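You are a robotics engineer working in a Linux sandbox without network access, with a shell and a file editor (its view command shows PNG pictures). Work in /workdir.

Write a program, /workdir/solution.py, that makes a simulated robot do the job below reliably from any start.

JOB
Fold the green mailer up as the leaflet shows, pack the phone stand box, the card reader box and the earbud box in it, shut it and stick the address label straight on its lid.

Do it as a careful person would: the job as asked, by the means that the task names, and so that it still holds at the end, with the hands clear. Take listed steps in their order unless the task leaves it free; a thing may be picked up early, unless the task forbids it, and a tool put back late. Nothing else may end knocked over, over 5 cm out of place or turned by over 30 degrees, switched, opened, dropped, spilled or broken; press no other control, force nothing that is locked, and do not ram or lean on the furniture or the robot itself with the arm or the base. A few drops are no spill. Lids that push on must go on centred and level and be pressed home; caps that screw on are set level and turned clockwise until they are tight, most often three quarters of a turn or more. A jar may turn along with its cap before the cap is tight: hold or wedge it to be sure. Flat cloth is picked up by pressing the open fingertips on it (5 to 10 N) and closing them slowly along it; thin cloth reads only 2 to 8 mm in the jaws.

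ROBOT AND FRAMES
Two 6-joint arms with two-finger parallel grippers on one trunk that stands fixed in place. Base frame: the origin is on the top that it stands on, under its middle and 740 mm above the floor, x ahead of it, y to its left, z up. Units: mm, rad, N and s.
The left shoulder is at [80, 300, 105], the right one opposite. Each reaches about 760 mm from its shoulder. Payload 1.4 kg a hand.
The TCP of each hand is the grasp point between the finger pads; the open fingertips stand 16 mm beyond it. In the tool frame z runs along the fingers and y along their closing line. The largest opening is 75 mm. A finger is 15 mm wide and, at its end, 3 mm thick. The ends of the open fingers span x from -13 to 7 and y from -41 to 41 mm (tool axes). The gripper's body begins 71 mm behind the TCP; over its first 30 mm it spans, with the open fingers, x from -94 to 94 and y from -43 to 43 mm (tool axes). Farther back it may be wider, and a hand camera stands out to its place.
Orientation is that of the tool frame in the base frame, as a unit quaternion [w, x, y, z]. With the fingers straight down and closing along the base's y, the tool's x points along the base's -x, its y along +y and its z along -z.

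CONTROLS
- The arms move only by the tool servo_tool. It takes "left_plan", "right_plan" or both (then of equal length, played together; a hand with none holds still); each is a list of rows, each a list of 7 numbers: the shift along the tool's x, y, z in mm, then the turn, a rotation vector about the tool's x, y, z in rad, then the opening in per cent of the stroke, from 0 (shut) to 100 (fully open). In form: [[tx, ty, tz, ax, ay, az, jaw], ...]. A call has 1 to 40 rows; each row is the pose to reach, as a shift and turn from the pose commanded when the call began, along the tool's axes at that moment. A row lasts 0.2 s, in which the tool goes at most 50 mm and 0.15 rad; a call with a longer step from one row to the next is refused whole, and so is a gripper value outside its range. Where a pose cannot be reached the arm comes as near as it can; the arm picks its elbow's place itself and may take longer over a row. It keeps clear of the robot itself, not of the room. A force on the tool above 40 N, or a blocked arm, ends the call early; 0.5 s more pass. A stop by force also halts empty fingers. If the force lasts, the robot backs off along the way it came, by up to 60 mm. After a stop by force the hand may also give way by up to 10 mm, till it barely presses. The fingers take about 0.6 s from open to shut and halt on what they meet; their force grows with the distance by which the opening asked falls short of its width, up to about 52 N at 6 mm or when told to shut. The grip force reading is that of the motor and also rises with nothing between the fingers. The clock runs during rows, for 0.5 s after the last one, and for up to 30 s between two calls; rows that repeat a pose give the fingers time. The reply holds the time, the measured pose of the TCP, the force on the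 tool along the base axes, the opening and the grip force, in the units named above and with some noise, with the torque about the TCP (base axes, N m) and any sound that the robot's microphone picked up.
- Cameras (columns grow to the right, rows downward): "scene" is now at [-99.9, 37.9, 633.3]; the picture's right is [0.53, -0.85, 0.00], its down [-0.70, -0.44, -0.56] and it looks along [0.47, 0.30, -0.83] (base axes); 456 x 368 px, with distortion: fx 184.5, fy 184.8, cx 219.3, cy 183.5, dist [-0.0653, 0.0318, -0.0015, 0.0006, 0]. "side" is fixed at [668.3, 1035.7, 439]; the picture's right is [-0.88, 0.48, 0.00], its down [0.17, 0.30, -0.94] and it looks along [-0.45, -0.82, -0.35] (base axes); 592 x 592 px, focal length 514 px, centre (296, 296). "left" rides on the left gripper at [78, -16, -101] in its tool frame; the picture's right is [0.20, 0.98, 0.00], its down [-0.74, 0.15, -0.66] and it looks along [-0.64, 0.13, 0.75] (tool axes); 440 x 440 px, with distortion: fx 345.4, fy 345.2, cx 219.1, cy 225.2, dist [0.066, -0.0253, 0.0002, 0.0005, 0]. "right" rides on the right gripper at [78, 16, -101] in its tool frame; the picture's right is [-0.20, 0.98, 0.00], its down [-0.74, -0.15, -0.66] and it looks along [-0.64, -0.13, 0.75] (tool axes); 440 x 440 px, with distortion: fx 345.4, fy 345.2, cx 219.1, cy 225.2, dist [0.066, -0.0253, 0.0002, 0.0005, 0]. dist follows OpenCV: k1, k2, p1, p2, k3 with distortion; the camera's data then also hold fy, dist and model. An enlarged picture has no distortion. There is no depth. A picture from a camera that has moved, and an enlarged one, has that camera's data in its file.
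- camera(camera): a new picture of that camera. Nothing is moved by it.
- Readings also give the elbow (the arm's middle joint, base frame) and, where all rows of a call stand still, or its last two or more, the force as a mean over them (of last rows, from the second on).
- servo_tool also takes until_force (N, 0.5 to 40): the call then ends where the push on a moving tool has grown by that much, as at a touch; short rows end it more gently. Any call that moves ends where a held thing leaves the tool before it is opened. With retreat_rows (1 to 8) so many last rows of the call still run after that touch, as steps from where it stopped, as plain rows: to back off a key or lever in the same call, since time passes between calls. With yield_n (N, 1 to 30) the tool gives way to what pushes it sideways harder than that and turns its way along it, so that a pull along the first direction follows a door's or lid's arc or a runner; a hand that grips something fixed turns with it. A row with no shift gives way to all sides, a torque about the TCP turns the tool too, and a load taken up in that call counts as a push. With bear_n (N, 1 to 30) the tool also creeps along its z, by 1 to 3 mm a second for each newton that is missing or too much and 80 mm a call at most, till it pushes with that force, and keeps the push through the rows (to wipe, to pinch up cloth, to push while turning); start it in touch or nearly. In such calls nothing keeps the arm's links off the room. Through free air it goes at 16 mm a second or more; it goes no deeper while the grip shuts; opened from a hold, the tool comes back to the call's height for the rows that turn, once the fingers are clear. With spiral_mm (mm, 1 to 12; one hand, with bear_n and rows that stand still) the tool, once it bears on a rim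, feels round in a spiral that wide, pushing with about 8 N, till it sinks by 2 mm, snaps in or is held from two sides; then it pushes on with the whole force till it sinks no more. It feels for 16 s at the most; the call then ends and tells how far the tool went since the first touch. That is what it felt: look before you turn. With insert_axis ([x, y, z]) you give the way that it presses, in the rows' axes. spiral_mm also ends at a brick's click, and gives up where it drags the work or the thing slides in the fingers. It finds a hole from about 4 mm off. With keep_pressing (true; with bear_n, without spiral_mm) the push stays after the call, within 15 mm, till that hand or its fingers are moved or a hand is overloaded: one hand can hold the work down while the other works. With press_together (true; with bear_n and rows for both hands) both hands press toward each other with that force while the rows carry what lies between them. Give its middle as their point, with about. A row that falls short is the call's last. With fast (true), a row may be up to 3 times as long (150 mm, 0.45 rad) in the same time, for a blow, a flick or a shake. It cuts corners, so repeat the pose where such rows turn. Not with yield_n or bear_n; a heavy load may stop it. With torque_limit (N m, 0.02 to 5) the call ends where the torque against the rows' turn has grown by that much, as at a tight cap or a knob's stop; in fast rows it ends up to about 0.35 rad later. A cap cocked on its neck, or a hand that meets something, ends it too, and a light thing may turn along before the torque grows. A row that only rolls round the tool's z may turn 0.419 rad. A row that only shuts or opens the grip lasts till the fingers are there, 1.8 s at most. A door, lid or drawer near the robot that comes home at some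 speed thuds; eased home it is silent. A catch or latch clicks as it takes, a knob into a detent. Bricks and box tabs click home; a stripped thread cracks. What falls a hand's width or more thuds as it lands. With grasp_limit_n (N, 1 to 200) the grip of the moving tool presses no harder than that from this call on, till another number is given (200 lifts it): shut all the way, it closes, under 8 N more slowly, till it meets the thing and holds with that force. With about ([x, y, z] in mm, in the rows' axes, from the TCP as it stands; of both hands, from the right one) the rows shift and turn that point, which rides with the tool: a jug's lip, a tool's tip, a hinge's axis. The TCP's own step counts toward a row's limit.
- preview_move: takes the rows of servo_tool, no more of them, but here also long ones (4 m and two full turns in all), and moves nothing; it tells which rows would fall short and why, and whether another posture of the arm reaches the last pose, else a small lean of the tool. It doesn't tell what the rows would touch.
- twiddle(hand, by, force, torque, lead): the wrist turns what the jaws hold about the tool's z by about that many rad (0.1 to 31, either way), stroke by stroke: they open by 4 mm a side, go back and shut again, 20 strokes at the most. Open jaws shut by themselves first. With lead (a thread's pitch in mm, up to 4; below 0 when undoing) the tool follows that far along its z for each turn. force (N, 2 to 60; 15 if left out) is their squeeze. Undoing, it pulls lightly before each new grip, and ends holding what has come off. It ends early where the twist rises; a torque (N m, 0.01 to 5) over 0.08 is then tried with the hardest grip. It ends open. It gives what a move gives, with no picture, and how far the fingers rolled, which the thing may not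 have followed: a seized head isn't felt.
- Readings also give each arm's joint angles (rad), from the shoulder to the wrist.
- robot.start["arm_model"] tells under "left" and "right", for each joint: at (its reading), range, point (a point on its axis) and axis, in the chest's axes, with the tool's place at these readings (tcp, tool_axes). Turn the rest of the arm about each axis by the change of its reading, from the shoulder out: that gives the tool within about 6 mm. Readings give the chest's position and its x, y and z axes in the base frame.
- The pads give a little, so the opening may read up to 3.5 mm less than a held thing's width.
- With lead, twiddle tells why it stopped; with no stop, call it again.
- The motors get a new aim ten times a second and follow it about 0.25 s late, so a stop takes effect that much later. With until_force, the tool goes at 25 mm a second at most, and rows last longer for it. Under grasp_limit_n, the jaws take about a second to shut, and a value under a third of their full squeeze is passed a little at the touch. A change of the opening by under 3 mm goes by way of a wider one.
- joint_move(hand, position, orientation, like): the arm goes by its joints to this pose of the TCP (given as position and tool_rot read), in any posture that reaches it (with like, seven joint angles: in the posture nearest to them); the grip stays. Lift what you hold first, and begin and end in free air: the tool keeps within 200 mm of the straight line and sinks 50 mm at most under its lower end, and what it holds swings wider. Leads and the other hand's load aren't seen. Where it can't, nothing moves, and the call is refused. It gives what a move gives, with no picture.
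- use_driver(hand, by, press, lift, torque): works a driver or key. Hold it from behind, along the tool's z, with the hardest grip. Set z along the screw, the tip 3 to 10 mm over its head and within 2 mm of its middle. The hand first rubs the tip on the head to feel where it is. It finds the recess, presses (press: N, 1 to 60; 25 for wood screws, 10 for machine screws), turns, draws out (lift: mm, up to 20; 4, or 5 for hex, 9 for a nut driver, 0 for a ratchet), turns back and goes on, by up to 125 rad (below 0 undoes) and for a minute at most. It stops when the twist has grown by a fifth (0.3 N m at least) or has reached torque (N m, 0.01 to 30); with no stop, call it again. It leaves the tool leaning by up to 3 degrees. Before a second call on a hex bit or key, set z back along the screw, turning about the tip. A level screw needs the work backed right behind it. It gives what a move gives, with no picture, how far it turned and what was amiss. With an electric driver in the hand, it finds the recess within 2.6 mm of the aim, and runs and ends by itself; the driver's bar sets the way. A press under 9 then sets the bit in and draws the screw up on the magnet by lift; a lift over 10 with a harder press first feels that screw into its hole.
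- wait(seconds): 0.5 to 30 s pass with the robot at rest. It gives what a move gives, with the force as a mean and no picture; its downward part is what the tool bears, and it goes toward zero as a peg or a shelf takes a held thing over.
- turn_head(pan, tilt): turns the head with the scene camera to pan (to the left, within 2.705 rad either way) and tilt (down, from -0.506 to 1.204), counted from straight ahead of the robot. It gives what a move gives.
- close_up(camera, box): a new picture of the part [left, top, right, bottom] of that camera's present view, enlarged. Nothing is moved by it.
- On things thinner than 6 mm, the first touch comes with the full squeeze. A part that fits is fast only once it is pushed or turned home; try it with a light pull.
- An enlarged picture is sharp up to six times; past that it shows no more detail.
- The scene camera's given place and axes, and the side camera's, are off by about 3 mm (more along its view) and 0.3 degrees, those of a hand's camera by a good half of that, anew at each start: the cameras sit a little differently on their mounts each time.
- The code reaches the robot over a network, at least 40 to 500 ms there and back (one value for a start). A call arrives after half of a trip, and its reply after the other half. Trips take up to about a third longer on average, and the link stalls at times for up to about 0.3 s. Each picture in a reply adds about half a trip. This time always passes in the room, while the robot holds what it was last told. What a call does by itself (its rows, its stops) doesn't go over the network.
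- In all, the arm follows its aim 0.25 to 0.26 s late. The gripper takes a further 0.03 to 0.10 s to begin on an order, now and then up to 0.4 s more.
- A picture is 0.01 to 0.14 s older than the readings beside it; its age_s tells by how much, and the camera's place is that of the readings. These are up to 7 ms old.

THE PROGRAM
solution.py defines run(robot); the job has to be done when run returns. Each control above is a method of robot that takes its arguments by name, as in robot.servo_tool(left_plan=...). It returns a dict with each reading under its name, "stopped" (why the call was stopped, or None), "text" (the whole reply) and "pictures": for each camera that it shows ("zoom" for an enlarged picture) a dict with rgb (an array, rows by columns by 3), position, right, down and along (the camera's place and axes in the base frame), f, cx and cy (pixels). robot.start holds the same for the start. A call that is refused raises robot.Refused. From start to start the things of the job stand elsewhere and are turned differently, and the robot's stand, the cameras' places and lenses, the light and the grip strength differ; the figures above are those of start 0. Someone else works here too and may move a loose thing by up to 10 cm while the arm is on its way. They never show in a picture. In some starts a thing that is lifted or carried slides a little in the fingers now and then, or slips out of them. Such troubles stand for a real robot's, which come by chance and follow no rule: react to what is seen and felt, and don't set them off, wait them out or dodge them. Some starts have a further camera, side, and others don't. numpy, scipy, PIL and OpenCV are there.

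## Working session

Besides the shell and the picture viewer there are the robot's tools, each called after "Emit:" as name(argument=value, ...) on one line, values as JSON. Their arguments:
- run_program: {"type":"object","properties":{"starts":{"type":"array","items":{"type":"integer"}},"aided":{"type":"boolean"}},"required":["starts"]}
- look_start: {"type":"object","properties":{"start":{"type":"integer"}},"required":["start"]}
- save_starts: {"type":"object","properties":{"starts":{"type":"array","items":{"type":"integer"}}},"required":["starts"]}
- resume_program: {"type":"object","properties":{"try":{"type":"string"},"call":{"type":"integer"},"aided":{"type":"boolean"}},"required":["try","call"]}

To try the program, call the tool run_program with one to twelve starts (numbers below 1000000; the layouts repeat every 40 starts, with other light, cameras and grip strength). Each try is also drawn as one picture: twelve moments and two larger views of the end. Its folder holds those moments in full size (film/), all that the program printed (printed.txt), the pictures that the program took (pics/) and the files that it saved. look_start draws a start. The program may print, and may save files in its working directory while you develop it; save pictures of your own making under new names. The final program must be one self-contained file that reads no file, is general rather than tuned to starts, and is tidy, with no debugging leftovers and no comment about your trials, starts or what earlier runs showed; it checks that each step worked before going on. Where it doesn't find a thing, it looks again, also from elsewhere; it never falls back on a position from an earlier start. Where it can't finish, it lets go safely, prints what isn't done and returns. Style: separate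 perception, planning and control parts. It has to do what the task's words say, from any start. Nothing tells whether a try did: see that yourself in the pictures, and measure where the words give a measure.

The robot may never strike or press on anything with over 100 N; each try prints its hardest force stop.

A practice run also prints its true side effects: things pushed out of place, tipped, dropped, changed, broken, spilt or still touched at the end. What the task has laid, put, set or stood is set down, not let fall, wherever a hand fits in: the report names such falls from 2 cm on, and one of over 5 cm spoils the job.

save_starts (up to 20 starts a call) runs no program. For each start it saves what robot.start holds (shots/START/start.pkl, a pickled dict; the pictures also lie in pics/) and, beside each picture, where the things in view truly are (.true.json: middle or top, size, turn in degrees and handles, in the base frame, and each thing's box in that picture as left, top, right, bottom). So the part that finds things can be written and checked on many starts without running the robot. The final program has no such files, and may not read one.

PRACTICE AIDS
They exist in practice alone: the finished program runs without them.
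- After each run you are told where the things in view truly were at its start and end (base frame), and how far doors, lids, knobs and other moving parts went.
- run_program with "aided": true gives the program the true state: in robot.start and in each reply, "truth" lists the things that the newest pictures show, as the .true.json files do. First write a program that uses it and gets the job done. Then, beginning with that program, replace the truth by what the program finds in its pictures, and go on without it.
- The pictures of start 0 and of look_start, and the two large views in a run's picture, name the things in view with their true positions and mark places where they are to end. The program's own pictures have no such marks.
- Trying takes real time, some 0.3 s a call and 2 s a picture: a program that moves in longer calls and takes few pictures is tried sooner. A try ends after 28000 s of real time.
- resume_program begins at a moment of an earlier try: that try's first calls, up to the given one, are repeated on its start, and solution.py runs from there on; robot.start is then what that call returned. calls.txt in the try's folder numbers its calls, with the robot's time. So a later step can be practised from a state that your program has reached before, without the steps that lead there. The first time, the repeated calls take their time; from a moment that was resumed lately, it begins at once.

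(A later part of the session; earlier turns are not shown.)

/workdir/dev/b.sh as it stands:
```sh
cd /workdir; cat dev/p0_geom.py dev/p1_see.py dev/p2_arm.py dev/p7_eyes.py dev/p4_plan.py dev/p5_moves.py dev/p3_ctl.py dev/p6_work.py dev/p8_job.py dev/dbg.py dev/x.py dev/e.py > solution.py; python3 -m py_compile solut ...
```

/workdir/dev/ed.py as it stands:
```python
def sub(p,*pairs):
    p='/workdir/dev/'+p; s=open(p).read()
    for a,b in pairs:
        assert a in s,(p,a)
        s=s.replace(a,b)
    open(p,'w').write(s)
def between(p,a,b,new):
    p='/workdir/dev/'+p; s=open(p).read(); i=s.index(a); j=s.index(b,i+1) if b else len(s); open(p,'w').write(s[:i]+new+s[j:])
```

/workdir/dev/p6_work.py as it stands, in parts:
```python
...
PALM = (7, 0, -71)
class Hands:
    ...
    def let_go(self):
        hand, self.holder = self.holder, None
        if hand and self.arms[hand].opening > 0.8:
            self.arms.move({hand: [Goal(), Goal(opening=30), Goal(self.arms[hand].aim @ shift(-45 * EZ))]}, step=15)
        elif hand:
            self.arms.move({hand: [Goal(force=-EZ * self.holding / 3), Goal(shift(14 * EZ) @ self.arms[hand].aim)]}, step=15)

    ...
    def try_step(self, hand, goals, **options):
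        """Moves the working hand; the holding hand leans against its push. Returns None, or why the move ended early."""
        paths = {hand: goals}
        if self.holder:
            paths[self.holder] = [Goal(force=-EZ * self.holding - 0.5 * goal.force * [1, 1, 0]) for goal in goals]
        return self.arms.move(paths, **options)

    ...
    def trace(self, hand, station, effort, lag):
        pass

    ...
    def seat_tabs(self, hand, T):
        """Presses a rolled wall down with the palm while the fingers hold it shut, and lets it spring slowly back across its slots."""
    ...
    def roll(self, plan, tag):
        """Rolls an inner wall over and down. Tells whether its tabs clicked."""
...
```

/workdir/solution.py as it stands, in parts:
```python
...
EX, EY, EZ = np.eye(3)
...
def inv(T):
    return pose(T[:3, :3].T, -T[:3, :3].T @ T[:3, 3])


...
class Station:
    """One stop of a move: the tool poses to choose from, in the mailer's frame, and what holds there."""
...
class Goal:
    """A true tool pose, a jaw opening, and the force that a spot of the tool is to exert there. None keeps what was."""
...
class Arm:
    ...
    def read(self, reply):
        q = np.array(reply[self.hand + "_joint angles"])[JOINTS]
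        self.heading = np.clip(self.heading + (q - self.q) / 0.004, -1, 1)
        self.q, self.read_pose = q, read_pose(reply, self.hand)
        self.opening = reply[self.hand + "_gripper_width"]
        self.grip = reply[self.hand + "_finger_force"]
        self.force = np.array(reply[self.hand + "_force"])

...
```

View /workdir/m.png

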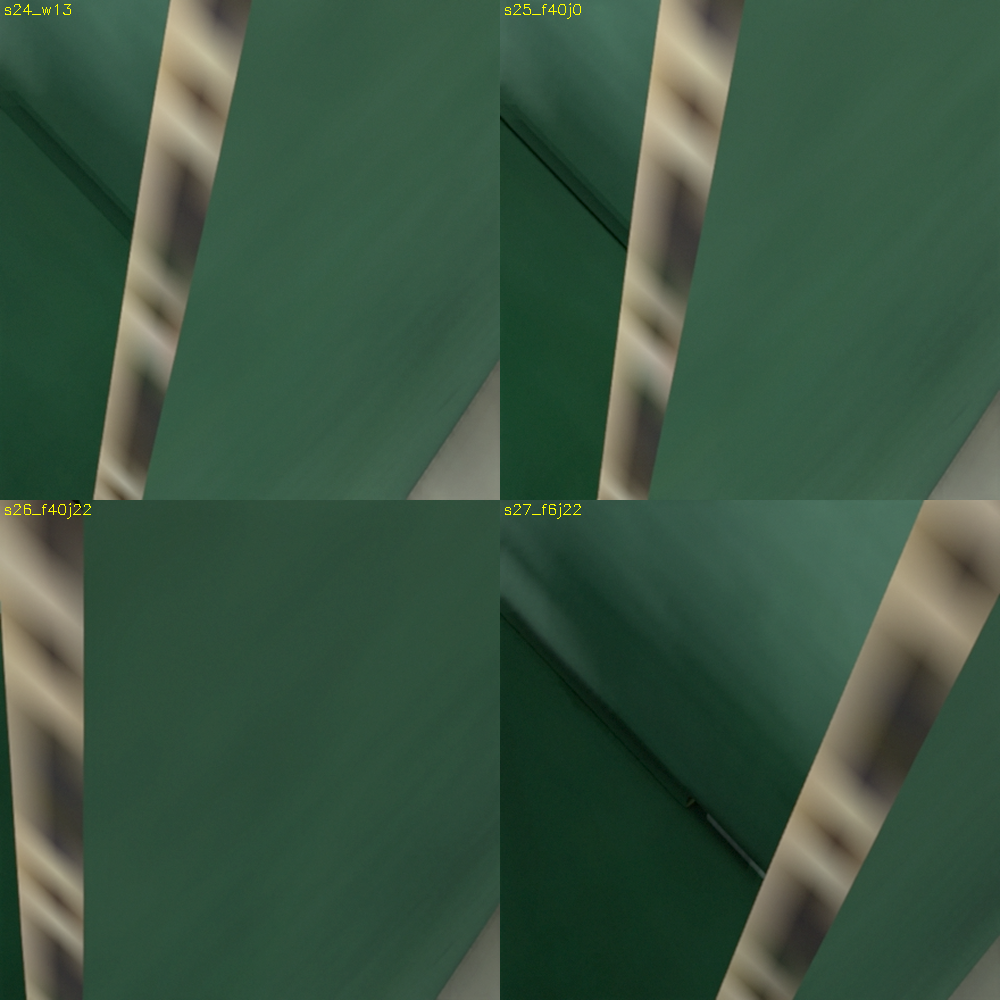

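```bash
cd /workdir/dev; cat > e1.py <<'E'
from ed import *
between('p6_work.py','    def seat_tabs(','    def roll(self, plan, tag):','''    def seat_tabs(self, hand, T):
        """Presses a rolled wall down with the palm. The fingers hold it shut as lightly as they can, since their friction stalls it."""
        arm, clicks = self.arms[hand], self.arms.clicks

        def clicked(effort, opening, squeeze=200, hold=7):
            self.try_step(hand, [Goal(T, opening, -effort * EZ, PALM)], step=3, hold=hold, grasp_limit_n=squeeze)
            self.trace(hand, Station((inv(self.room.place) @ T)[None], 0, {}, tag="squeeze"), effort, squeeze)
            return self.arms.clicks > clicks

        for force, squeeze in ((28, 5), (31, 4), (31, 6), (33, 5)):
            effort = 14.0
            if clicked(effort, 17, hold=1):
                return True
            for count in range(8):
                if clicked(effort, 0, squeeze):
                    return True
                if count == 1:
                    self.let_go()
                elif arm.force[2] > force - 2 and count > 1:
                    break
                effort += np.clip(1.5 * (force - arm.force[2]), 4, 12)
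            if clicked(effort + 3, 0, squeeze - 1, 25) or clicked(effort + 3, 20):
                return True
        return False

''')
E
python3 e1.py; cd ..; sh dev/b.sh; python3 -c "import ast;ast.parse(open('solution.py').read())"
```

```text
(no output)
```

Emit:
resume_program(try="058_start25", call=501, aided=true)

```text
start 25: the program ran to its end; ended at 1346 s after 206 calls; force stops 0; side effects: order right inner is still touched; picture: runs/083_start25/film.png
truly, at the start (base frame, mm): green mailer middle [312.0, 292.0, 2.0], turned 55.0 degrees; phone stand box middle [265.0, -29.0, 9.0], turned -42.0 degrees; green mailer inside top [309.0, 295.0, 3.0], turned 55.0 degrees; card reader box middle [85.0, 73.0, 9.0], turned 162.0 degrees; earbud box middle [311.0, -148.0, 10.0], turned -135.0 degrees; address label middle [118.0, 618.0, 75.0], turned 120.0 degrees; green mailer front wall middle [389.0, 239.0, 2.0], turned to 0.0 degrees (shut 90.0, open 0.0); green mailer right front ear middle [461.0, 344.0, 2.0], turned to -0.0 degrees (shut 90.0, open 0.0); green mailer right outer wall middle [390.0, 404.0, 2.0], turned to 0.0 degrees (shut 90.0, open 0.0); green mailer right wall top middle [411.0, 433.0, 2.0], turned to 0.0 degrees (shut 90.0, open 0.0); green mailer right inner wall middle [431.0, 462.0, 2.0], turned to 0.0 degrees (shut 90.0, open 0.0); green mailer back wall middle [235.0, 346.0, 2.0], turned to -0.0 degrees (shut 90.0, open 0.0); green mailer right back ear middle [309.0, 450.0, 2.0], turned to 0.0 degrees (shut 90.0, open 0.0); green mailer left front ear middle [316.0, 135.0, 2.0], turned to -0.0 degrees (shut 90.0, open 0.0); green mailer left outer wall middle [235.0, 181.0, 2.0], turned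 to 0.0 degrees (shut 90.0, open 0.0); green mailer left wall top middle [214.0, 151.0, 2.0], turned to 0.0 degrees (shut 90.0, open 0.0)
truly, at the end (base frame, mm): green mailer middle [306.0, -30.0, 2.0], turned -72.0 degrees; phone stand box middle [273.0, 644.0, 9.0], turned 44.0 degrees; green mailer inside top [310.0, -29.0, 3.0], turned -72.0 degrees; card reader box middle [277.0, -325.0, 9.0], turned 179.0 degrees; earbud box middle [369.0, 717.0, 10.0], turned -45.0 degrees; address label middle [118.0, 618.0, 75.0], turned 120.0 degrees; green mailer right inner wall middle [363.0, -201.0, 52.0], turned to 57.8 degrees (shut 90.0, open 0.0); green mailer left wall top middle [275.0, 65.0, 67.0], turned to 81.6 degrees (shut 90.0, open 0.0); green mailer left inner wall middle [276.0, 62.0, 36.0], turned to 97.7 degrees (shut 90.0, open 0.0); green mailer right wall top middle [359.0, -191.0, 20.0], turned to 1.6 degrees (shut 90.0, open 0.0); green mailer left outer wall middle [274.0, 69.0, 34.0], turned to 89.6 degrees (shut 90.0, open 0.0); green mailer left front ear middle [240.0, 54.0, 35.0], turned to 89.5 degrees (shut 90.0, open 0.0); green mailer left back ear middle [309.0, 76.0, 34.0], turned to 89.5 degrees (shut 90.0, open 0.0); green mailer right outer wall middle [348.0, -158.0, 10.0], turned to 15.9 degrees (shut 90.0, open 0.0); green mailer front wall middle [245.0, -50.0, 34.0], turned to 84.6 degrees (shut 90.0, open 0.0); green mailer lid middle [371.0, -9.0, 126.0], turned to -1.0 degrees (shut 90.0, open 0.0)
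truly, parts that move: green mailer front wall turns from 90 (shut) to 0 (open) degrees: 0 at the start, 0 to 89.8 on the way, 84.6 at the end; green mailer right front ear turns from 90 (shut) to 0 (open) degrees: -0 at the start, -0 to 140.2 on the way, 80.1 at the end; green mailer right outer wall turns from 90 (shut) to 0 (open) degrees: 0 at the start, 0 to 42.9 on the way, 15.9 at the end; green mailer right wall top turns from 90 (shut) to 0 (open) degrees: 0 at the start, 0 to 5.5 on the way, 1.6 at the end; green mailer right inner wall turns from 90 (shut) to 0 (open) degrees: 0 at the start, 0 to 82.4 on the way, 57.8 at the end; green mailer back wall turns from 90 (shut) to 0 (open) degrees: -0 at the start, -0 to 89 on the way, 87.5 at the end; green mailer right back ear turns from 90 (shut) to 0 (open) degrees: 0 at the start, 0 to 137 on the way, 81.2 at the end; green mailer left front ear turns from 90 (shut) to 0 (open) degrees: -0 at the start, -0 to 90.3 on the way, 89.5 at the end
Trouble('the outer+ panel did not stay folded')
```

```bash
cd /workdir; d=$(ls -d runs/* | tail -1); echo $d; sed -n '/squeeze/,$p' $d/log.txt | cut -c1-200 | sed 's/M\[.*t[0-9] //; s/fe+=[0-9]* be+=[0-9]* outer+=[0-9]* inner+=[0-9]* fe-=90 be-=90//' | tail -150
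```

```text
runs/083_start25
  squeeze [-29 -93  39] e [-5  1  4] f0 l0.0 w11.7 g11 [ 0 -2  2] be+=86 fe-=90 outer-=90 top-=47 inner-=126 Y90.05 z5.59
  squeeze [-27 -97  24] e [-2  3  1] f14 l200.0 w17.8 g1 [ 0 -3 16]  outer-=90 top-=53 inner-=118 Y87.71 z5.38
  squeeze [ -27 -100   24] e [-2 -1  0] f14 l5.0 w8.8 g8 [ 3  2 15]  outer-=90 top-=63 inner-=117 Y96.82 z3.61
  squeeze [ -27 -100   23] e [-2  0  0] f26 l5.0 w8.7 g8 [ 3  1 20]  outer-=90 top-=63 inner-=117 Y96.93 z3.61
  squeeze [ -27 -102   20] e [-2 -3 -3] f37 l5.0 w8.9 g9 [ 5  0 23]  outer-=90 top-=72 inner-=108 Y96.90 z2.71
  SOUND heard: click, click
  squeeze [ -26 -103   18] e [-2 -3 -5] f45 l5.0 w9.1 g6 [ 5  0 24]  outer-=90 top-=80 inner-=100 Y96.88 z1.74
   see81 left True 45/53 err [1 2] 0.5 t0 0.2s
   see82 scene True 117/156 err [0 2] -0.0 t0 1.5s
  TRUE fe+=55 be+=81 outer+=12 top+=2 inner+=61 fe-=90 be-=90 outer-=90 top-=82 inner-=97
DONE roll- call 571 t=1134 [306. -28.] -162 front=84 back=87  outer-=90 top-=83 inner-=99
PLAN right 2.9 b180 d38 -> b-108 d38 hold [  0. -29.]b98 d64
   see83 left True 26/37 err [0 2] -0.1 t0 0.2s
   see84 scene True 190/241 err [0 2] -0.0 t0 0.3s
  feel -1.3
  down [  0 -33   3] e [-1 -4 -3] f0 l0.0 w0.1 g44 [ 1 -2 15] fe+=55 inner-=97
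   [ 28 131  19] e [ 1  1 -3] f0 l1.8 w0.1 g44 [3 2 0] inner-=97
   [ 19 116  20] e [ 1  1 -2] f1 l1.2 w0.1 g44 [ 4  0 -2] fe+=75 inner-=97
   [15 98 21] e [ 1  0 -1] f2 l-0.1 w0.1 g44 [ 4 -1  0] fe+=96 inner-=97
   [13 84 21] e [-2  3  0] f2 l3.5 w0.1 g44 [ 3 -1 -1] fe+=112 inner-=97
   [27 64 18] e [ 4 -1 -2] f3 l-3.6 w0.1 g44 [ 4 -1  0] fe+=139 inner-=97
   [28 64 17] e [ 5 -1 -2] f2 l-4.4 w0.1 g44 [ 4 -2  0] fe+=140 inner-=97
   [25 65 19] e [ 2  0 -1] f0 l-1.5 w0.1 g44 [ 4 -2  0] fe+=137 inner-=97
   [25 65 19] e [ 2  0 -1] f0 l-1.5 w0.1 g44 [ 3 -1  0] fe+=137 inner-=97
   [25 65 19] e [1 0 0] f0 l-1.5 w0.1 g44 [1 0 1] fe+=137 inner-=97
   see85 right True 21/35 err [1 2] 0.6 t0 2.1s
   see86 scene True 196/236 err [0 2] 0.1 t0 1.4s
DONE againf call 593 t=1187 [306. -28.] -162 front=83 back=88  outer-=87 top-=84 inner-=101
PLAN right 0.6 b-131 d64 -> b-112 d51 hold [  0. -19.]b98 d64
   see87 left True 30/40 err [0 2] 0.1 t0 0.4s
   see88 scene True 241/284 err [0 2] -0.1 t0 0.3s
  feel -0.9
  down [  0 -22   3] e [ 0 -3 -3] f0 l0.0 w0.1 g44 [ 1 -2 18] top+=2 inner+=61 outer-=90 inner-=97
   see89 right True 47/51 err [0 2] -0.1 t0 0.2s
  near [ -5 206  62] e [-2  2 -1] f0 l0.0 w0.1 g44 [-1  1  1] outer-=90 inner-=97
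   [ -2 189  66] e [ 1 -3  2] f3 l-3.2 w0.1 g44 [-3  4  0] top+=2 inner+=62 outer-=90 inner-=98
   [ -2 189  65] e [ 1 -3  1] f3 l-3.5 w0.1 g44 [-2  3  0] top+=2 inner+=62 outer-=90 inner-=98
   [ -2 189  64] e [ 0 -3  2] f3 l-3.7 w0.1 g44 [-1  2  2] top+=2 inner+=62 outer-=90 inner-=98
   [  2 188  57] e [ 2 -1  0] f1 l-0.5 w0.1 g44 [ 3 -4 -1] top+=2 inner+=62 outer-=90 inner-=98
   [  1 161  82] e [1 1 1] f1 l1.1 w0.1 g44 [-4  4  0] outer+=29 top+=4 inner+=71 outer-=90 inner-=98
   [  0 123  94] e [ 0  0 -1] f2 l-0.7 w0.1 g44 [-3  3  1] outer+=43 top+=6 inner+=82 outer-=90 inner-=98
   [ 1 91 94] e [ 1  1 -1] f2 l-0.6 w0.1 g44 [-5  3  0] inner+=64 outer-=90 inner-=98
   [ 0 91 94] e [ 0  1 -1] f2 l-0.6 w0.1 g44 [-4  3  1] be+=81 inner+=63 outer-=90 inner-=98
   see90 right False 47/51 err [0 2] -0.1 t0 3.3s outer+=50~10(16)
   see91 scene True 238/285 err [0 1] 0.0 t0 0.3s
curl: the outer+ panel did not stay folded
   see92 scene True 210/270 err [0 1] 0.0 t0 0.3s
PLAN right 0.6 b-131 d64 -> b-112 d51 hold [  0. -19.]b98 d64
   see93 left True 34/42 err [0 1] 0.1 t0 0.2s
   see94 scene True 226/289 err [1 3] 0.1 t0 1.4s
  feel -0.5
  down [  0 -22   3] e [ 0 -3 -3] f0 l0.0 w0.1 g43 [-1  1 15] top+=2 inner+=58 outer-=90 inner-=98
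   see95 right True 46/49 err [1 2] 0.1 t0 0.2s
  near [ -1 205  66] e [-1  1  1] f0 l0.0 w0.1 g44 [-4  3  0] outer-=90 inner-=98
   [  0 190  68] e [ 0 -1  2] f3 l-1.6 w0.1 g44 [-4  4  1] top+=2 inner+=59 outer-=90 inner-=98
   [  0 190  68] e [ 0 -1  2] f3 l-1.7 w0.1 g44 [-5  3  1] top+=2 inner+=59 outer-=90 inner-=98
   [  0 188  66] e [ 0 -3  2] f3 l-3.4 w0.1 g44 [-4  3  1] top+=2 inner+=60 outer-=90 inner-=98
   [  2 185  59] e [ 2 -3  2] f1 l-3.7 w0.1 g44 [ 4 -4  0] outer+=18 top+=2 inner+=60 outer-=90 inner-=98
   [  1 161  82] e [1 0 1] f0 l0.2 w0.1 g43 [-3  3  0] outer+=31 top+=3 inner+=68 outer-=90 inner-=98
   [ -1 124  96] e [-1  0  1] f0 l1.1 w0.1 g44 [-4  3  0] outer+=42 top+=5 inner+=81 outer-=90 inner-=98
   [ 1 90 96] e [1 0 1] f1 l0.8 w0.1 g44 [-5  2  0] be+=81 inner+=63 outer-=90 inner-=98
   [ 0 90 96] e [0 0 1] f1 l0.8 w0.1 g43 [-4  3  0] be+=81 inner+=63 outer-=90 inner-=98
   see96 right False 46/49 err [1 2] 0.1 t0 3.5s outer+=50~10(16)
   see97 scene True 227/295 err [1 3] -0.1 t0 3.3s
curl: the outer+ panel did not stay folded
   see98 scene True 205/252 err [1 3] -0.1 t0 0.3s
PLAN right 0.6 b-131 d64 -> b-112 d51 hold [  0. -19.]b98 d64
   see99 left True 35/43 err [1 3] -0.1 t0 0.2s
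   see100 scene True 234/299 err [1 3] -0.1 t0 2.7s
  feel -1.3
  down [  2 -22   4] e [ 1 -3 -3] f0 l0.0 w0.1 g44 [ 1  1 16] top+=2 inner+=58 outer-=90 inner-=98
   see101 right True 46/49 err [1 3] -0.1 t0 0.2s
  near [ -2 204  65] e [0 0 0] f0 l0.0 w0.1 g44 [ 3 -2 -1] outer-=90 top-=82 inner-=98
   [  0 189  67] e [ 3 -3  1] f3 l-2.8 w0.1 g44 [-4  3  0] top+=2 inner+=59 outer-=90 top-=82 inner-=98
   [  0 188  68] e [ 2 -3  2] f3 l-3.6 w0.1 g44 [-4  3  0] top+=2 inner+=59 outer-=90 top-=82 inner-=98
   [  1 187  66] e [ 4 -4  2] f3 l-4.3 w0.1 g44 [-3  3  1] top+=2 inner+=60 outer-=90 top-=82 inner-=98
   [  3 187  60] e [ 3 -2  2] f1 l-2.0 w0.1 g44 [ 5 -4  0] outer+=18 top+=2 inner+=60 outer-=90 top-=82 inner-=98
   [  1 160  83] e [ 1 -2  1] f0 l-1.6 w0.1 g44 [-2  3 -2] outer+=32 top+=3 inner+=68 outer-=90 top-=82 inner-=98
   [ -1 126  97] e [-1  1  2] f0 l2.1 w0.1 g44 [-5  4  1] outer+=42 top+=5 inner+=80 outer-=90 inner-=98
   [ 1 91 95] e [ 1  0 -1] f2 l-0.6 w0.1 g44 [-5  2  1] be+=81 inner+=63 outer-=90 inner-=98
   [ 0 91 95] e [ 0  0 -1] f2 l-0.6 w0.1 g44 [-4  3  1] be+=81 inner+=63 outer-=90 inner-=98
   see102 right False 46/49 err [1 3] -0.1 t0 3.7s outer+=50~10(16)
   see103 scene True 221/291 err [1 3] -0.1 t0 3.7s
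curl: the outer+ panel did not stay folded
   see104 scene True 205/254 err [1 3] -0.1 t0 0.3s
PLAN right 0.6 b-131 d64 -> b-112 d51 hold [  0. -19.]b98 d64
   see105 left True 32/42 err [1 3] -0.1 t0 0.1s
   see106 scene True 225/298 err [1 3] -0.1 t0 1.9s
  feel -0.7
  down [  1 -22   3] e [ 1 -3 -3] f0 l0.0 w0.1 g44 [ 1 -3 14] top+=2 inner+=58 outer-=90 top-=82 inner-=98
   see107 right True 47/49 err [1 3] -0.2 t0 0.2s
  near [ -3 205  65] e [-1  1  0] f0 l0.0 w0.1 g44 [ 1  0 -1] outer-=90 top-=82 inner-=98
   [ -2 190  67] e [ 0 -2  1] f3 l-1.8 w0.1 g44 [-4  4  1] top+=2 inner+=59 outer-=90 top-=82 inner-=98
   [ -2 190  66] e [ 1 -2  0] f3 l-1.9 w0.1 g44 [-4  3  0] top+=2 inner+=59 outer-=90 top-=82 inner-=98
   [ -1 189  65] e [ 1 -3  1] f3 l-2.8 w0.1 g44 [0 1 0] top+=2 inner+=59 outer-=90 top-=82 inner-=98
   [  3 186  59] e [ 3 -3  1] f2 l-3.0 w0.1 g43 [ 4 -2  0] top+=2 inner+=60 outer-=90 top-=82 inner-=98
   [  1 161  82] e [1 0 0] f0 l-0.4 w0.1 g44 [-3  4 -2] outer+=31 top+=3 inner+=68 outer-=90 top-=82 inner-=98
   [ -1 126  95] e [-1  1  0] f0 l0.8 w0.1 g44 [-4  4  1] outer+=42 top+=5 inner+=81 outer-=90 inner-=98
   [ 0 91 96] e [0 0 0] f0 l0.2 w0.1 g44 [-5  2  1] be+=81 inner+=63 outer-=90 inner-=98
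   [-1 91 97] e [-1  0  0] f0 l0.2 w0.1 g44 [-3  2  0] be+=81 inner+=63 outer-=90 inner-=98
   see108 right False 47/49 err [1 3] -0.2 t0 3.6s outer+=50~10(16)
   see109 scene True 228/294 err [1 3] -0.1 t0 3.2s
curl: the outer+ panel did not stay folded
Traceback (most recent call last):
  File "solution.py", line 2861, in attempt
    return step(*args)
  File "solution.py", line 3085, in curl
    self.confirm(plan.hand, {"outer" + tag: 32})
    ~~~~~~~~~~~~^^^^^^^^^^^^^^^^^^^^^^^^^^^^^^^^
  File "solution.py", line 2900, in confirm
    raise Trouble(f"the {name} panel did not stay folded")
<run_path>.Trouble: the outer+ panel did not stay folded
```

```bash
cd /workdir; sed -n 1,255p dev/p5_moves.py
```

```text
# ----------------------------------------------------------------------------
# Planning, part 3: the folds as stations in the mailer's frame
# ----------------------------------------------------------------------------

SIDES = {"+": 1, "-": -1}
OVERFOLD = 151.0
PRESS = 25.0  # N with which the card is held on the table
BITE = 17.0  # how far from a free edge a panel is pushed
# Flaps that are first lifted by a pinch: their length, and the places along the crease where an edge can be had.
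FLAPS = {"front": (65.0, (-75, -50, -25, 25, 50, 75)), "inner+": (65.5, (0,)), "inner-": (65.5, (0,))}


def opposite(tag):
    return "-" if tag == "+" else "+"


def rest_after(angle):
    """Where a crease comes to rest after it has been bent to an angle for a moment."""
    return 5 + max(angle - 17, 0) / 1.8


def outward(name):
    """The way from a flat panel's crease to its free edge."""
    return np.cross(EZ, PANELS[name].axis)


def bearing_of(v):
    return np.degrees(np.arctan2(v[1], v[0]))


def face(name, angles, flat):
    """Where a flat place on a panel's outer face lies at these angles, and the way into the card there."""
    T = panel_poses(np.eye(4), angles)[name]
    return apply(T, (flat[0], flat[1], 0)), T[:3, 2]


def moved(poses, by):
    """The poses shifted by a vector, or each by its own."""
    poses = poses.copy()
    poses[:, :3, 3] += by
    return poses


def wall_at(angles, wall, angle):
    """The angles with a wall folded. Far over, the floor's corners bend its ears back."""
    back = -np.interp(angle, (118, 128, 149, 158), (0, 22, 45, 71))
    return {**angles, wall: angle, **{f"{wall} ear{tag}": min(back, angles.get(f"{wall} ear{tag}", 0)) for tag in SIDES}}


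def side_at(angles, tag, outer, roll):
    """The angles with an outer wall raised and its inner wall rolled over by so much in all, which draws the other walls upright."""
    ears = {ear: max(angles.get(ear, 0), outer) for ear in ("front ear" + tag, "back ear" + tag)}
    inner, walls = np.interp(roll, (0, 45, 165, 179, 180), (0, 38, 125, 120, 99)), {"front": 90, "back": 90} if roll > 95 else {}
    return {**angles, **ears, **walls, "outer" + tag: outer, "top" + tag: roll - inner, "inner" + tag: inner}


def poke(name, angles, flat, short=0.0, axes_=ANY_AXES, by_edge=False, **more):
    """A station at which the shut fingertips push on a panel's outer face, or stand short of it.

    By a free edge, fingers that would not get under the panel push on that edge with their flank."""
    point, push = face(name, angles, flat)
    poses, fits = touching(axes_, point, push), axes_[:, :, 2] @ push > (-0.5 if push[2] > 0.4 else -0.2)
    if by_edge:
        edge, tip = face(name, angles, flat + BITE * outward(name)[:2])[0], tip_corners(0, 0)
        along, hinge = unit(edge - point), unit(np.cross(edge - point, push))
        flank = tip + (np.vstack([finger_points(0, side)[1] for side in (1, -1)]) - tip) * np.clip(edge[2] - 4, 6, BITE) / 21
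        ahead = np.einsum("nij,ni->nj", axes_, np.cross(axes_[:, :, 2], hinge))
        low, high = (corners[(ahead @ corners.T).argmax(1)] for corners in (tip, flank))
        ridge = np.einsum("nij,nj->ni", axes_, low - high)
        slope = np.degrees(np.arctan2(-ridge @ push, -ridge @ along))
        on_edge = poses_at(axes_, edge, high)
        on_edge[:, :3, 3] += np.outer((point - on_edge[:, :3] @ [1, 0, TIP - 8, 1]) @ hinge, hinge)
        poses = np.where((slope > 0)[:, None, None], on_edge, poses)
        fits = (slope < 80) & (slope > -130) & (np.abs(axes_[:, :, 2] @ hinge) < 0.8)
        more.setdefault("grip", (name,))
        push = unit(push - along * max(push[2] - 0.3, 0) * 1.6)
    away = unit(push * [1, 1, 0]) if push[2] > 0 and by_edge else push
    return Station(moved(poses, -short * away), 0.0, angles, touch=(name,), push=None if short else push,
                   spot=(1, 0, TIP), bias=np.where(fits, 0.0, np.inf), **more)


def pinch(name, angles, along, most):
    """Lifts a flat flap: one fingertip presses the card down by the crease, the other takes the edge round."""
    panel, u, length = PANELS[name], outward(name), FLAPS[name][0]
    opening, inner = length + 9.5, panel.pivot * [1, 1, 0] + along * panel.axis - 4.5 * u
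    lean, flip = grid(np.radians(np.arange(-24, 25, 8)), (1, -1))
    upright = np.array([rot(u * a) @ axes(-EZ, y=u * f) for a, f in zip(lean, flip)])
    flaps = (name, panel.parent, "outer+", "outer-")

    def at(roll, height, width, **more):
        turned = rot(panel.axis * np.radians(roll)) @ upright
        spots = np.c_[np.where(lean * flip > 0, -4, 6) * (lean != 0) + (lean == 0), -flip * width / 2, np.full(len(flip), TIP)]
        shape = {**angles, name: max(angles.get(name, 0), roll + 3)}
        return Station(poses_at(turned, inner + height * EZ, spots), width, shape, touch=("table", *flaps), grip=(name,), **more)

    return [at(0, 60, opening, bias=12 * lean ** 2 + (55 - most) / 4, tag="above"), at(0, 14, opening, keep=True, tag="near"),
            at(-6, 8, opening, keep=True), at(0, CARD, opening, keep=True, tag="down", press=PRESS)] + \
        [at(roll, CARD, length + 4, keep=True, tag="lift", press=PRESS) for roll in np.linspace(0, most, 6)[1:]]


def by_wall(angles, states):
    """Takes the front wall between the fingers and leads the mailer through some states, each a tag, a place and angles."""
    along, lean, flip = grid(np.arange(-75, 76, 25), np.radians(np.arange(-48, 49, 12)), (1, -1))
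    turned = np.array([rot(EX * a) @ axes(-EZ, y=EX * f) for a, f in zip(lean, flip)])
    poses = poses_at(turned, np.c_[np.full(len(lean), HALF_X), along, np.full(len(lean), 28)], (0, 0, TIP))
    held = Station(poses, CARD, {**angles, "front": 90}, grip=("front", "front ear+", "front ear-"))

    def astride(shape, **more):
        wide = np.clip(24 + 66 * np.cos(np.radians(shape["front"])), 30, FULL)
        at = moved(poses, (wide / 2 - 9 - 6 * (shape["front"] > 75)) * EX - 6 * (shape["front"] < 60) * EZ)
        return held.like(at, opening=wide, angles=shape, tag="astride", **more), held.like(moved(at, 55 * EZ), opening=wide, angles=shape, tag="above", **more)

    stations = [*astride(angles)[::-1], held.like(poses, tag="grip")]
    stations[0].keep, stations[0].bias = False, 3 * lean ** 2 + np.abs(along) / 100
    for tag, place, shape in states:
        T = turn_about(PANELS["front"].pivot, PANELS["front"].axis * np.radians(shape["front"] - 90))
        stations.append(held.like(T @ poses, place=place, angles=shape, tag=tag, touch=("table",)))
    return stations + list(astride({**shape, "front": 90 if states[0][0] == "over" else max(angles["front"], 45)}, place=place))


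def slide_by_wall(angles, path):
    return by_wall(angles, [("slide", place, {**angles, "front": 90}) for place in path])


def bend_front(angles, place, most):
    states = [("over", place, wall_at(angles, "front", a)) for a in np.linspace(90, most, 5)[1:]]
    return by_wall(angles, states + [("upright", place, {**angles, "front": 90, "front ear+": -18, "front ear-": -18})])


def crease_back(angles, place, most):
    """Tips the floor up round the back crease, and sets it down again with the back wall at the angle it has kept."""
    def tipped(tag, angle, back):
        T = place @ turn_about(PANELS["back"].pivot, -PANELS["back"].axis * np.radians(angle))
        return tag, T, {**angles, "back": back, "front": 90 - min(angle / 4, 12)}

    rest = rest_after(most)
    return by_wall(angles, [tipped("up", a, a) for a in np.linspace(0, most, 7)[1:]] + [tipped("down", a, rest) for a in np.linspace(rest, 0, 4)])


def curl_side(angles, tag):
    """Pushes a lifted inner wall over till it takes the outer wall up with it."""
    name, s = "inner" + tag, SIDES[tag]
    first = angles.get("outer" + tag, 0), angles.get("top" + tag, 0) + angles.get(name, 0)
    stations = drawn_back(poke(name, angles, (0, s * (240 - BITE)), short=12, by_edge=True, grip=(), tag="near"), 40)
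    for outer, roll, y in ((0, 0, 240 - BITE), (2, 36, 240 - BITE), (6, 50, 221), (15, 55, 214), (37, 44, 210), (60, 38, 208), (80, 35, 208)):
        shape = side_at(angles, tag, max(outer, first[0]), max(roll, first[1]))
        stations.append(poke(name, shape, (0, s * y), by_edge=y > 215))
    return stations


def drawn_back(station, by):
    """A station and, before it, the same tool poses drawn back along the fingers."""
    first = station.like(moved(station.poses, -by * station.poses[:, :3, 2]), bias=station.bias, keep=False, tag="above")
    return [first, station.like(station.poses, tag=station.tag)]


def fold_back(angles, along, reach):
    """Folds the creased back wall far over by pushing on the lid just beyond its crease; the lid leads a little."""
    contact, first, name = (-reach, along), angles["back"], "lid" if reach > 128 else "back"
    stations = drawn_back(poke(name, angles, contact, short=8, tag="near"), 50)
    for a in np.linspace(first, OVERFOLD, 2 + int((OVERFOLD - first) / 12)):
        lead = min(0.22 * min(a - first, 9 + 0.46 * a), 2.1 * (OVERFOLD - a))
        stations.append(poke(name, {**wall_at(angles, "back", a), "lid": lead * (name == "lid")}, contact))
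    return stations


def fold_ear(angles, name, goal=138.0):
    """Pushes an ear round, low down, where the push hardly bends its wall; past square it also draws the ear from the wall."""
    flat, first = (78 * (1 if "front" in name else -1), 147 * SIDES[name[-1]]), angles.get(name, 0)
    stations = [poke(name, angles, flat, short=16, tag="near")]
    for a in np.linspace(first, goal, 2 + int((goal - first) / 22)):
        stations.append(poke(name, {**angles, name: a}, flat))
        pull = panel_poses(np.eye(4), stations[-1].angles)[name][:3, :3] @ [np.sign(flat[0]) * -0.6, SIDES[name[-1]], 0]
        stations[-1].poses = moved(stations[-1].poses, np.interp(a, (70, 130), (0, 5)) * pull)
    return stations


def fold_wing(angles, name, goal):
    """Pushes a wing round; the lid gives a little to the push."""
    flat, first = (-180, 134 * SIDES[name[-1]]), angles.get(name, 0)
    stations = [poke(name, angles, flat, short=16, tag="near"), poke(name, angles, flat)]
    for a in np.linspace(first, goal, 2 + int((goal - first) / 22))[1:]:
        stations.append(poke(name, {**angles, name: a, "lid": angles.get("lid", 0) + 7 * np.cos(np.radians(a))}, flat))
    return stations


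def bend_tuck(angles, s, most):
    """Takes the tuck flap by one side and bends it."""
    lean, flip = grid(np.radians(np.arange(-40, 41, 10)), (1, -1))
    grips = poses_at(np.array([rot(EZ * a) @ axes(-s * EY, y=EZ * f) for a, f in zip(lean, flip)]), np.array([-277, s * 69, CARD / 2]), (1, 0, TIP))
    first, rest = angles.get("tuck", 0), rest_after(most)

    def at(tuck, opening=CARD, out=0, **more):
        shape = {**angles, "tuck": tuck}
        return Station(panel_poses(np.eye(4), shape)["tuck"] @ moved(grips, s * out * EY), opening, shape, grip=("tuck", "lid"), keep=True, **more)

    stations = [at(first, 44, 50, tag="above", bias=2 * lean ** 2), at(first, 44, tag="astride"), at(first, tag="grip")]
    stations[0].keep = False
    stations += [at(a, tag="bend") for a in (*np.linspace(first, most, 5)[1:], (most + rest) / 2, rest)]
    return stations + [at(rest, 26, tag="astride"), at(rest, 26, 44, tag="above")]


def tuck_in(angles, side):
    """One fingertip bends the tuck flap in. The other comes to bear on the lid, and takes it down once the flap is in the box."""
    lean, y = grid(np.radians(np.arange(-48, 49, 8)), (-40, -20, 0, 20, 40))
    first = angles.get("lid", 0), angles.get("tuck", 0)

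    def at(lid, tuck, slope=None, opening=None, short=0.0, by="tuck", **more):
        shape = {**angles, "lid": lid, "tuck": tuck}
        (point, push), (rear, down) = face("tuck", shape, (-287, 0)), face("lid", shape, (-210, 0))
        across = unit(point - rear) if slope is None else rot(EY * np.radians(slope)) @ EX
        opening = np.linalg.norm(point - rear) if opening is None else opening
        turned = np.array([rot(across * a) @ axes(np.cross(EY, across), y=side * across) for a in lean])
        finger, point, push = (side, point, push) if by == "tuck" else (-side, rear, down)
        poses = moved(touching(turned, point - short * push, push, opening, finger), np.outer(y, EY))
        return Station(poses, opening, shape, touch=("tuck", "lid"), grip=("tuck", "lid") if tuck > 80 else (),
                       spot=tip_corners(opening, finger).mean(0), keep=True, **more)

    stations = [at(*first, -10, 74, short=18, bias=3 * lean ** 2 + np.abs(y) / 40, tag="near")]
    stations[0].keep = False
    stations += [at(max(lid, first[0]), max(tuck, first[1]), -10, opening, tag="bend") for lid, tuck, opening in (
        (*first, 74), (5, 72, 72), (12, 88, 66), (20, 104, 56))]
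    stations += [at(max(lid, first[0]), tuck, tag="bend") for lid, tuck in ((28, 116), (42, 119), (54, 121), (63, 121), (71, 121))]
    stations += [at(73, 108, 22, 58, by="lid", tag="free"), at(76, 103, 6, 70, by="lid", tag="free"), at(83, 97, 4, 70, by="lid", tag="free")]
    return stations + [at(90, 90, 4, 70, by="lid", tag="shut"), at(90, 90, 4, 70, short=45, by="lid", tag="off")]


LABEL_BEND = (0, 15.3, 0)  # the label's overhang bends about this line along its x


def carry_label(angles, source, targets):
    """Takes the label by a corner of its overhang, peels it off and lays it at one of some poses, all in the mailer's frame.

    The fingers lie in the plane of the overhang, bent up. The far edge droops and sticks first, so they come down in an arc round that."""
    bearing, flip, up, lay, target = grid(np.arange(-100, 101, 10), (90, -90), np.radians((0, 12, 24, 36, 48, 60, 70, 78)), np.radians((12, 24, 36)), np.arange(len(targets)))
    grips, targets = poses_at(tool_axes(bearing - 90, 0, flip), np.array([34, 35, 0]), (1, 0, TIP)), np.array(targets)[target]
    taken, laid = (T @ np.array([turn_about(LABEL_BEND, EX * a) for a in turns]) @ grips for T, turns in ((source, up), (targets, lay)))
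    under = moved(taken, np.outer(np.sin(up), 4 * source[:3, 1] - 19.7 * EZ) + EZ)
    length, back = LABEL_BEND[1] + LABEL.size[1] / 2, -laid[:, :3, 2]
    bias = (bearing / 70) ** 2 + (up - 0.35) ** 2 + 2 * lay + target * 0.1

    def lowered(height):
        return moved(laid, (height + 1) * EZ - (length - np.sqrt(length ** 2 - np.clip(height - 10, 0, 45) ** 2)) * targets[:, :3, 1])

    stations = [Station(moved(under, 28 * source[:3, 1] + 5 * EZ), 32.0, angles, bias=bias, tag="above")]
    stations += [Station(poses, opening, angles, grip=("label", "lid"), keep=True, tag=tag) for poses, opening, tag in (
        (under, 32.0, "under"), (taken, 0.0, "take"), (moved(taken, 40 * EZ), 0.0, "peel"), (moved(taken, 90 * EZ), 0.0, "peel"),
        *((lowered(height), 0.0, "lay") for height in (90, 55, 45, 35, 20, 0)),
        (moved(laid, 5 * EZ), 10.0, "open"), (moved(laid, 5 * EZ + 28 * back), 10.0, "off"), (moved(laid, 25 * EZ + 50 * back), 10.0, "off"))]
    stations[5].swing = np.inf
    return stations
```

```bash
cd /workdir; for d in runs/058_*; do echo "== $d $(grep -c DONE $d/log.txt)"; grep 'DONE curl\|^curl' $d/log.txt | cut -c1-170; done; grep -n "curl" runs/058_start25/log.txt | head; awk '/DONE back ear\+/,/DONE turn-/' runs/058_start25/log.txt | cut -c1-170 | sed 's/M\[.*t[0-9] //' | head -70
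```

```text
== runs/058_start0 5
== runs/058_start18 5
== runs/058_start21 10
== runs/058_start23 10
== runs/058_start25 18
DONE curl- call 397 t=848 [317.   0.] -5 front=74 back=68 fe+=59 be+=87 inner+=23 fe-=87 be-=89 outer-=55 top-=4 inner-=23
DONE curl+ call 423 t=898 [318.   0.] -5 front=74 back=68 fe+=78 be+=87 outer+=55 inner+=26 fe-=87 be-=89 outer-=55 top-=4 inner-=23
== runs/058_start9 4
153:DONE curl- call 397 t=848 [317.   0.] -5 front=74 back=68 fe+=59 be+=87 inner+=23 fe-=87 be-=89 outer-=55 top-=4 inner-=23
168:DONE curl+ call 423 t=898 [318.   0.] -5 front=74 back=68 fe+=78 be+=87 outer+=55 inner+=26 fe-=87 be-=89 outer-=55 top-=4 inner-=23
DONE back ear+ call 369 t=801 [317.   1.] -5 front=78 back=73 fe+=59 be+=87 inner+=23 fe-=86 be-=89 inner-=21
PLAN right 0.6 b131 d64 -> b90 d51 hold [ 0. 19.]b-98 d64
   see left False 28/84 err [-1  1] 0.0
  feel -1.0
  near [  -1 -250   12] e [1 1 0] f0 l0.0 w0.1 g43 [3 0 0] 
   [  -3 -239   13] e [-1  0  0] f3 l-0.1 w0.1 g43 [ 1 -5  0] inner-=22
   [  -1 -228   28] e [ 0 -1  1] f3 l0.4 w0.1 g43 [ 3 -2  1] top-=4 inner-=31
   [   0 -207   44] e [ 0 -2  0] f3 l2.2 w0.1 g43 [ 3 -2  0] outer-=4 top-=9 inner-=42
   [   0 -186   52] e [ 0 -1 -1] f5 l1.7 w0.1 g43 [ 0 -1  3] outer-=15 top-=11 inner-=44
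   [   1 -166   61] e [ 1 -1 -2] f6 l0.5 w0.1 g43 [ 2 -4 -2] outer-=38 top-=6 inner-=32
   [   0 -139   77] e [ 0  0 -2] f6 l-0.7 w0.1 g43 [ 1 -3 -2] outer-=62 top-=5 inner-=29
   [  -2 -108   84] e [-2 -2 -2] f6 l-0.4 w0.1 g43 [-3 -3  0] outer-=84 top-=4 inner-=28
   [ -2 -82  76] e [ -2 -10  -2] f6 l-1.6 w0.1 g43 [ -1 -14  12] fe-=145 be-=129 outer-=99 top-=15 inner-=36
   [ -2 -81  77] e [-2 -9 -2] f4 l-1.3 w0.1 g43 [  1 -14  12] front=75 fe-=144 be-=130 outer-=100 top-=15 inner-=36
   [ -2 -81  76] e [-2 -9 -3] f3 l-1.3 w0.1 g43 [  1 -14  11] front=71 back=68 fe-=132 be-=125 outer-=100 top-=15 inner-=36
DONE curl- call 397 t=848 [317.   0.] -5 front=74 back=68 fe+=59 be+=87 inner+=23 fe-=87 be-=89 outer-=55 top-=4 inner-=23
PLAN left 0.6 b-90 d38 -> b-90 d38 hold [ 24. -44.]b144 d77
   see right False 32/92 err [-1  0] 0.2
  feel 0.1
  near [  0 238  10] e [0 0 0] f0 l0.0 w0.2 g44 [ 3  3 -1] 
   [ -2 224  13] e [-2 -2  3] f3 l-3.1 w0.2 g44 [ 3  3 -2] inner+=24
   [ -2 213  32] e [-2 -3  2] f3 l-3.5 w0.2 g44 [ 2  2 -4] outer+=4 top+=4 inner+=32
   [ -3 203  47] e [-3 -1  1] f1 l-1.0 w0.2 g44 [ 4  4 -2] outer+=9 top+=6 inner+=37
   [  0 186  50] e [ 0  2 -3] f1 l2.4 w0.2 g44 [ 5  5 -2] outer+=14 top+=10 inner+=47
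   [  0 168  59] e [ 0  2 -4] f2 l1.6 w0.2 g44 [ 5  4 -1] fe+=64 outer+=35 top+=8 inner+=38
   [  0 138  76] e [ 0  0 -3] f4 l-1.8 w0.2 g44 [5 4 1] fe+=79 outer+=61 top+=7 inner+=36
   [ -1 107  84] e [-1  0 -2] f2 l-1.4 w0.2 g44 [5 2 0] fe+=87 outer+=84 top+=4 inner+=31
   [-2 75 79] e [-2  3  0] f1 l-0.2 w0.2 g44 [5 4 4] fe+=140 be+=127 outer+=101 top+=14 inner+=44
   [-2 74 79] e [-2  2  0] f1 l-0.2 w0.2 g44 [3 3 3] front=68 fe+=133 be+=128 outer+=102 top+=11 inner+=43
   see scene False 117/301 err [0 1] -0.2
DONE curl+ call 423 t=898 [318.   0.] -5 front=74 back=68 fe+=78 be+=87 outer+=55 inner+=26 fe-=87 be-=89 outer-=55 top-=4 inner-=23
PLAN right 0.1 b90 d78 -> b90 d78 
  astride [73 -3 29] e [ 0 -3  1] f0 l0.0 w42.0 g0 [2 2 0] back=65
  grip [65  1 27] e [ 4  1 -1] f0 l0.0 w2.3 g57 [2 0 0] front=90 fe+=87 outer+=51
  slide [24 38 27] e [-37  38  -1] f0 l0.0 w2.0 g58 [-2 -5  2] front=91 fe+=89 outer+=87
   see right False 10/67 err [13 26] 0.0
PLAN right 0.1 b90 d78 -> b90 d78 
  astride [63 -3 30] e [ 1 -3  2] f0 l0.0 w30.2 g0 [0 0 2] 
  grip [64  0 30] e [3 0 2] f0 l0.0 w1.9 g57 [0 2 4] 
  slide [64 10 33] e [ 2 10  5] f0 l0.0 w1.9 g57 [ -1 -12   8] outer+=75
   see right False 28/89 err [ 9 22] 0.0
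PLAN right 0.1 b90 d78 -> b90 d78 
  astride [60  2 27] e [-2  2 -1] f0 l0.0 w30.2 g0 [-1 -1  3] 
  grip [59  5 26] e [-2  5 -2] f0 l0.0 w2.0 g57 [-1 -3  1] 
  slide [59 22 27] e [-3 22 -1] f0 l0.0 w2.0 g56 [-1 -8  0] outer+=83
   see right False 18/81 err [13 27] 1.0
PLAN right 0.1 b90 d78 -> b90 d78 
  astride [60  1 29] e [-1  1  1] f0 l0.0 w30.1 g0 [-1 -1  2] 
  grip [62  3 28] e [0 3 0] f0 l0.0 w1.8 g57 [-2 -8  0] 
  slide [62 10 32] e [ 0 10  4] f0 l0.0 w2.1 g57 [  0 -12   9] outer+=72
   see right False 17/77 err [ 9 22] 0.0
PLAN right 0.1 b90 d78 -> b90 d78 
  astride [59  5 28] e [-2  5  0] f0 l0.0 w30.0 g0 [0 0 2] 
  grip [59  8 28] e [-2  8  0] f0 l0.0 w1.7 g57 [-2 -7  1] 
  slide [59 17 26] e [-3 17 -2] f0 l0.0 w1.7 g58 [-1 -9 -2] outer+=76
move_mailer: the mailer did not follow
PLAN right 0.1 b90 d78 -> b90 d78 
  astride [61  1 29] e [0 1 1] f0 l0.0 w30.3 g0 [-1 -1  2] 
  grip [62  4 28] e [1 4 0] f0 l0.0 w1.7 g57 [-1  2  4] 
  slide [61 23 26] e [ 0 23 -2] f0 l0.0 w1.7 g58 [-1 -8  1] 
DONE turn- call 501 t=990 [291.  70.] -30 front=90 back=69 fe+=87 be+=87 outer+=57 inner+=25 fe-=87 be-=89 outer-=51 top-=4 inner-=23
```

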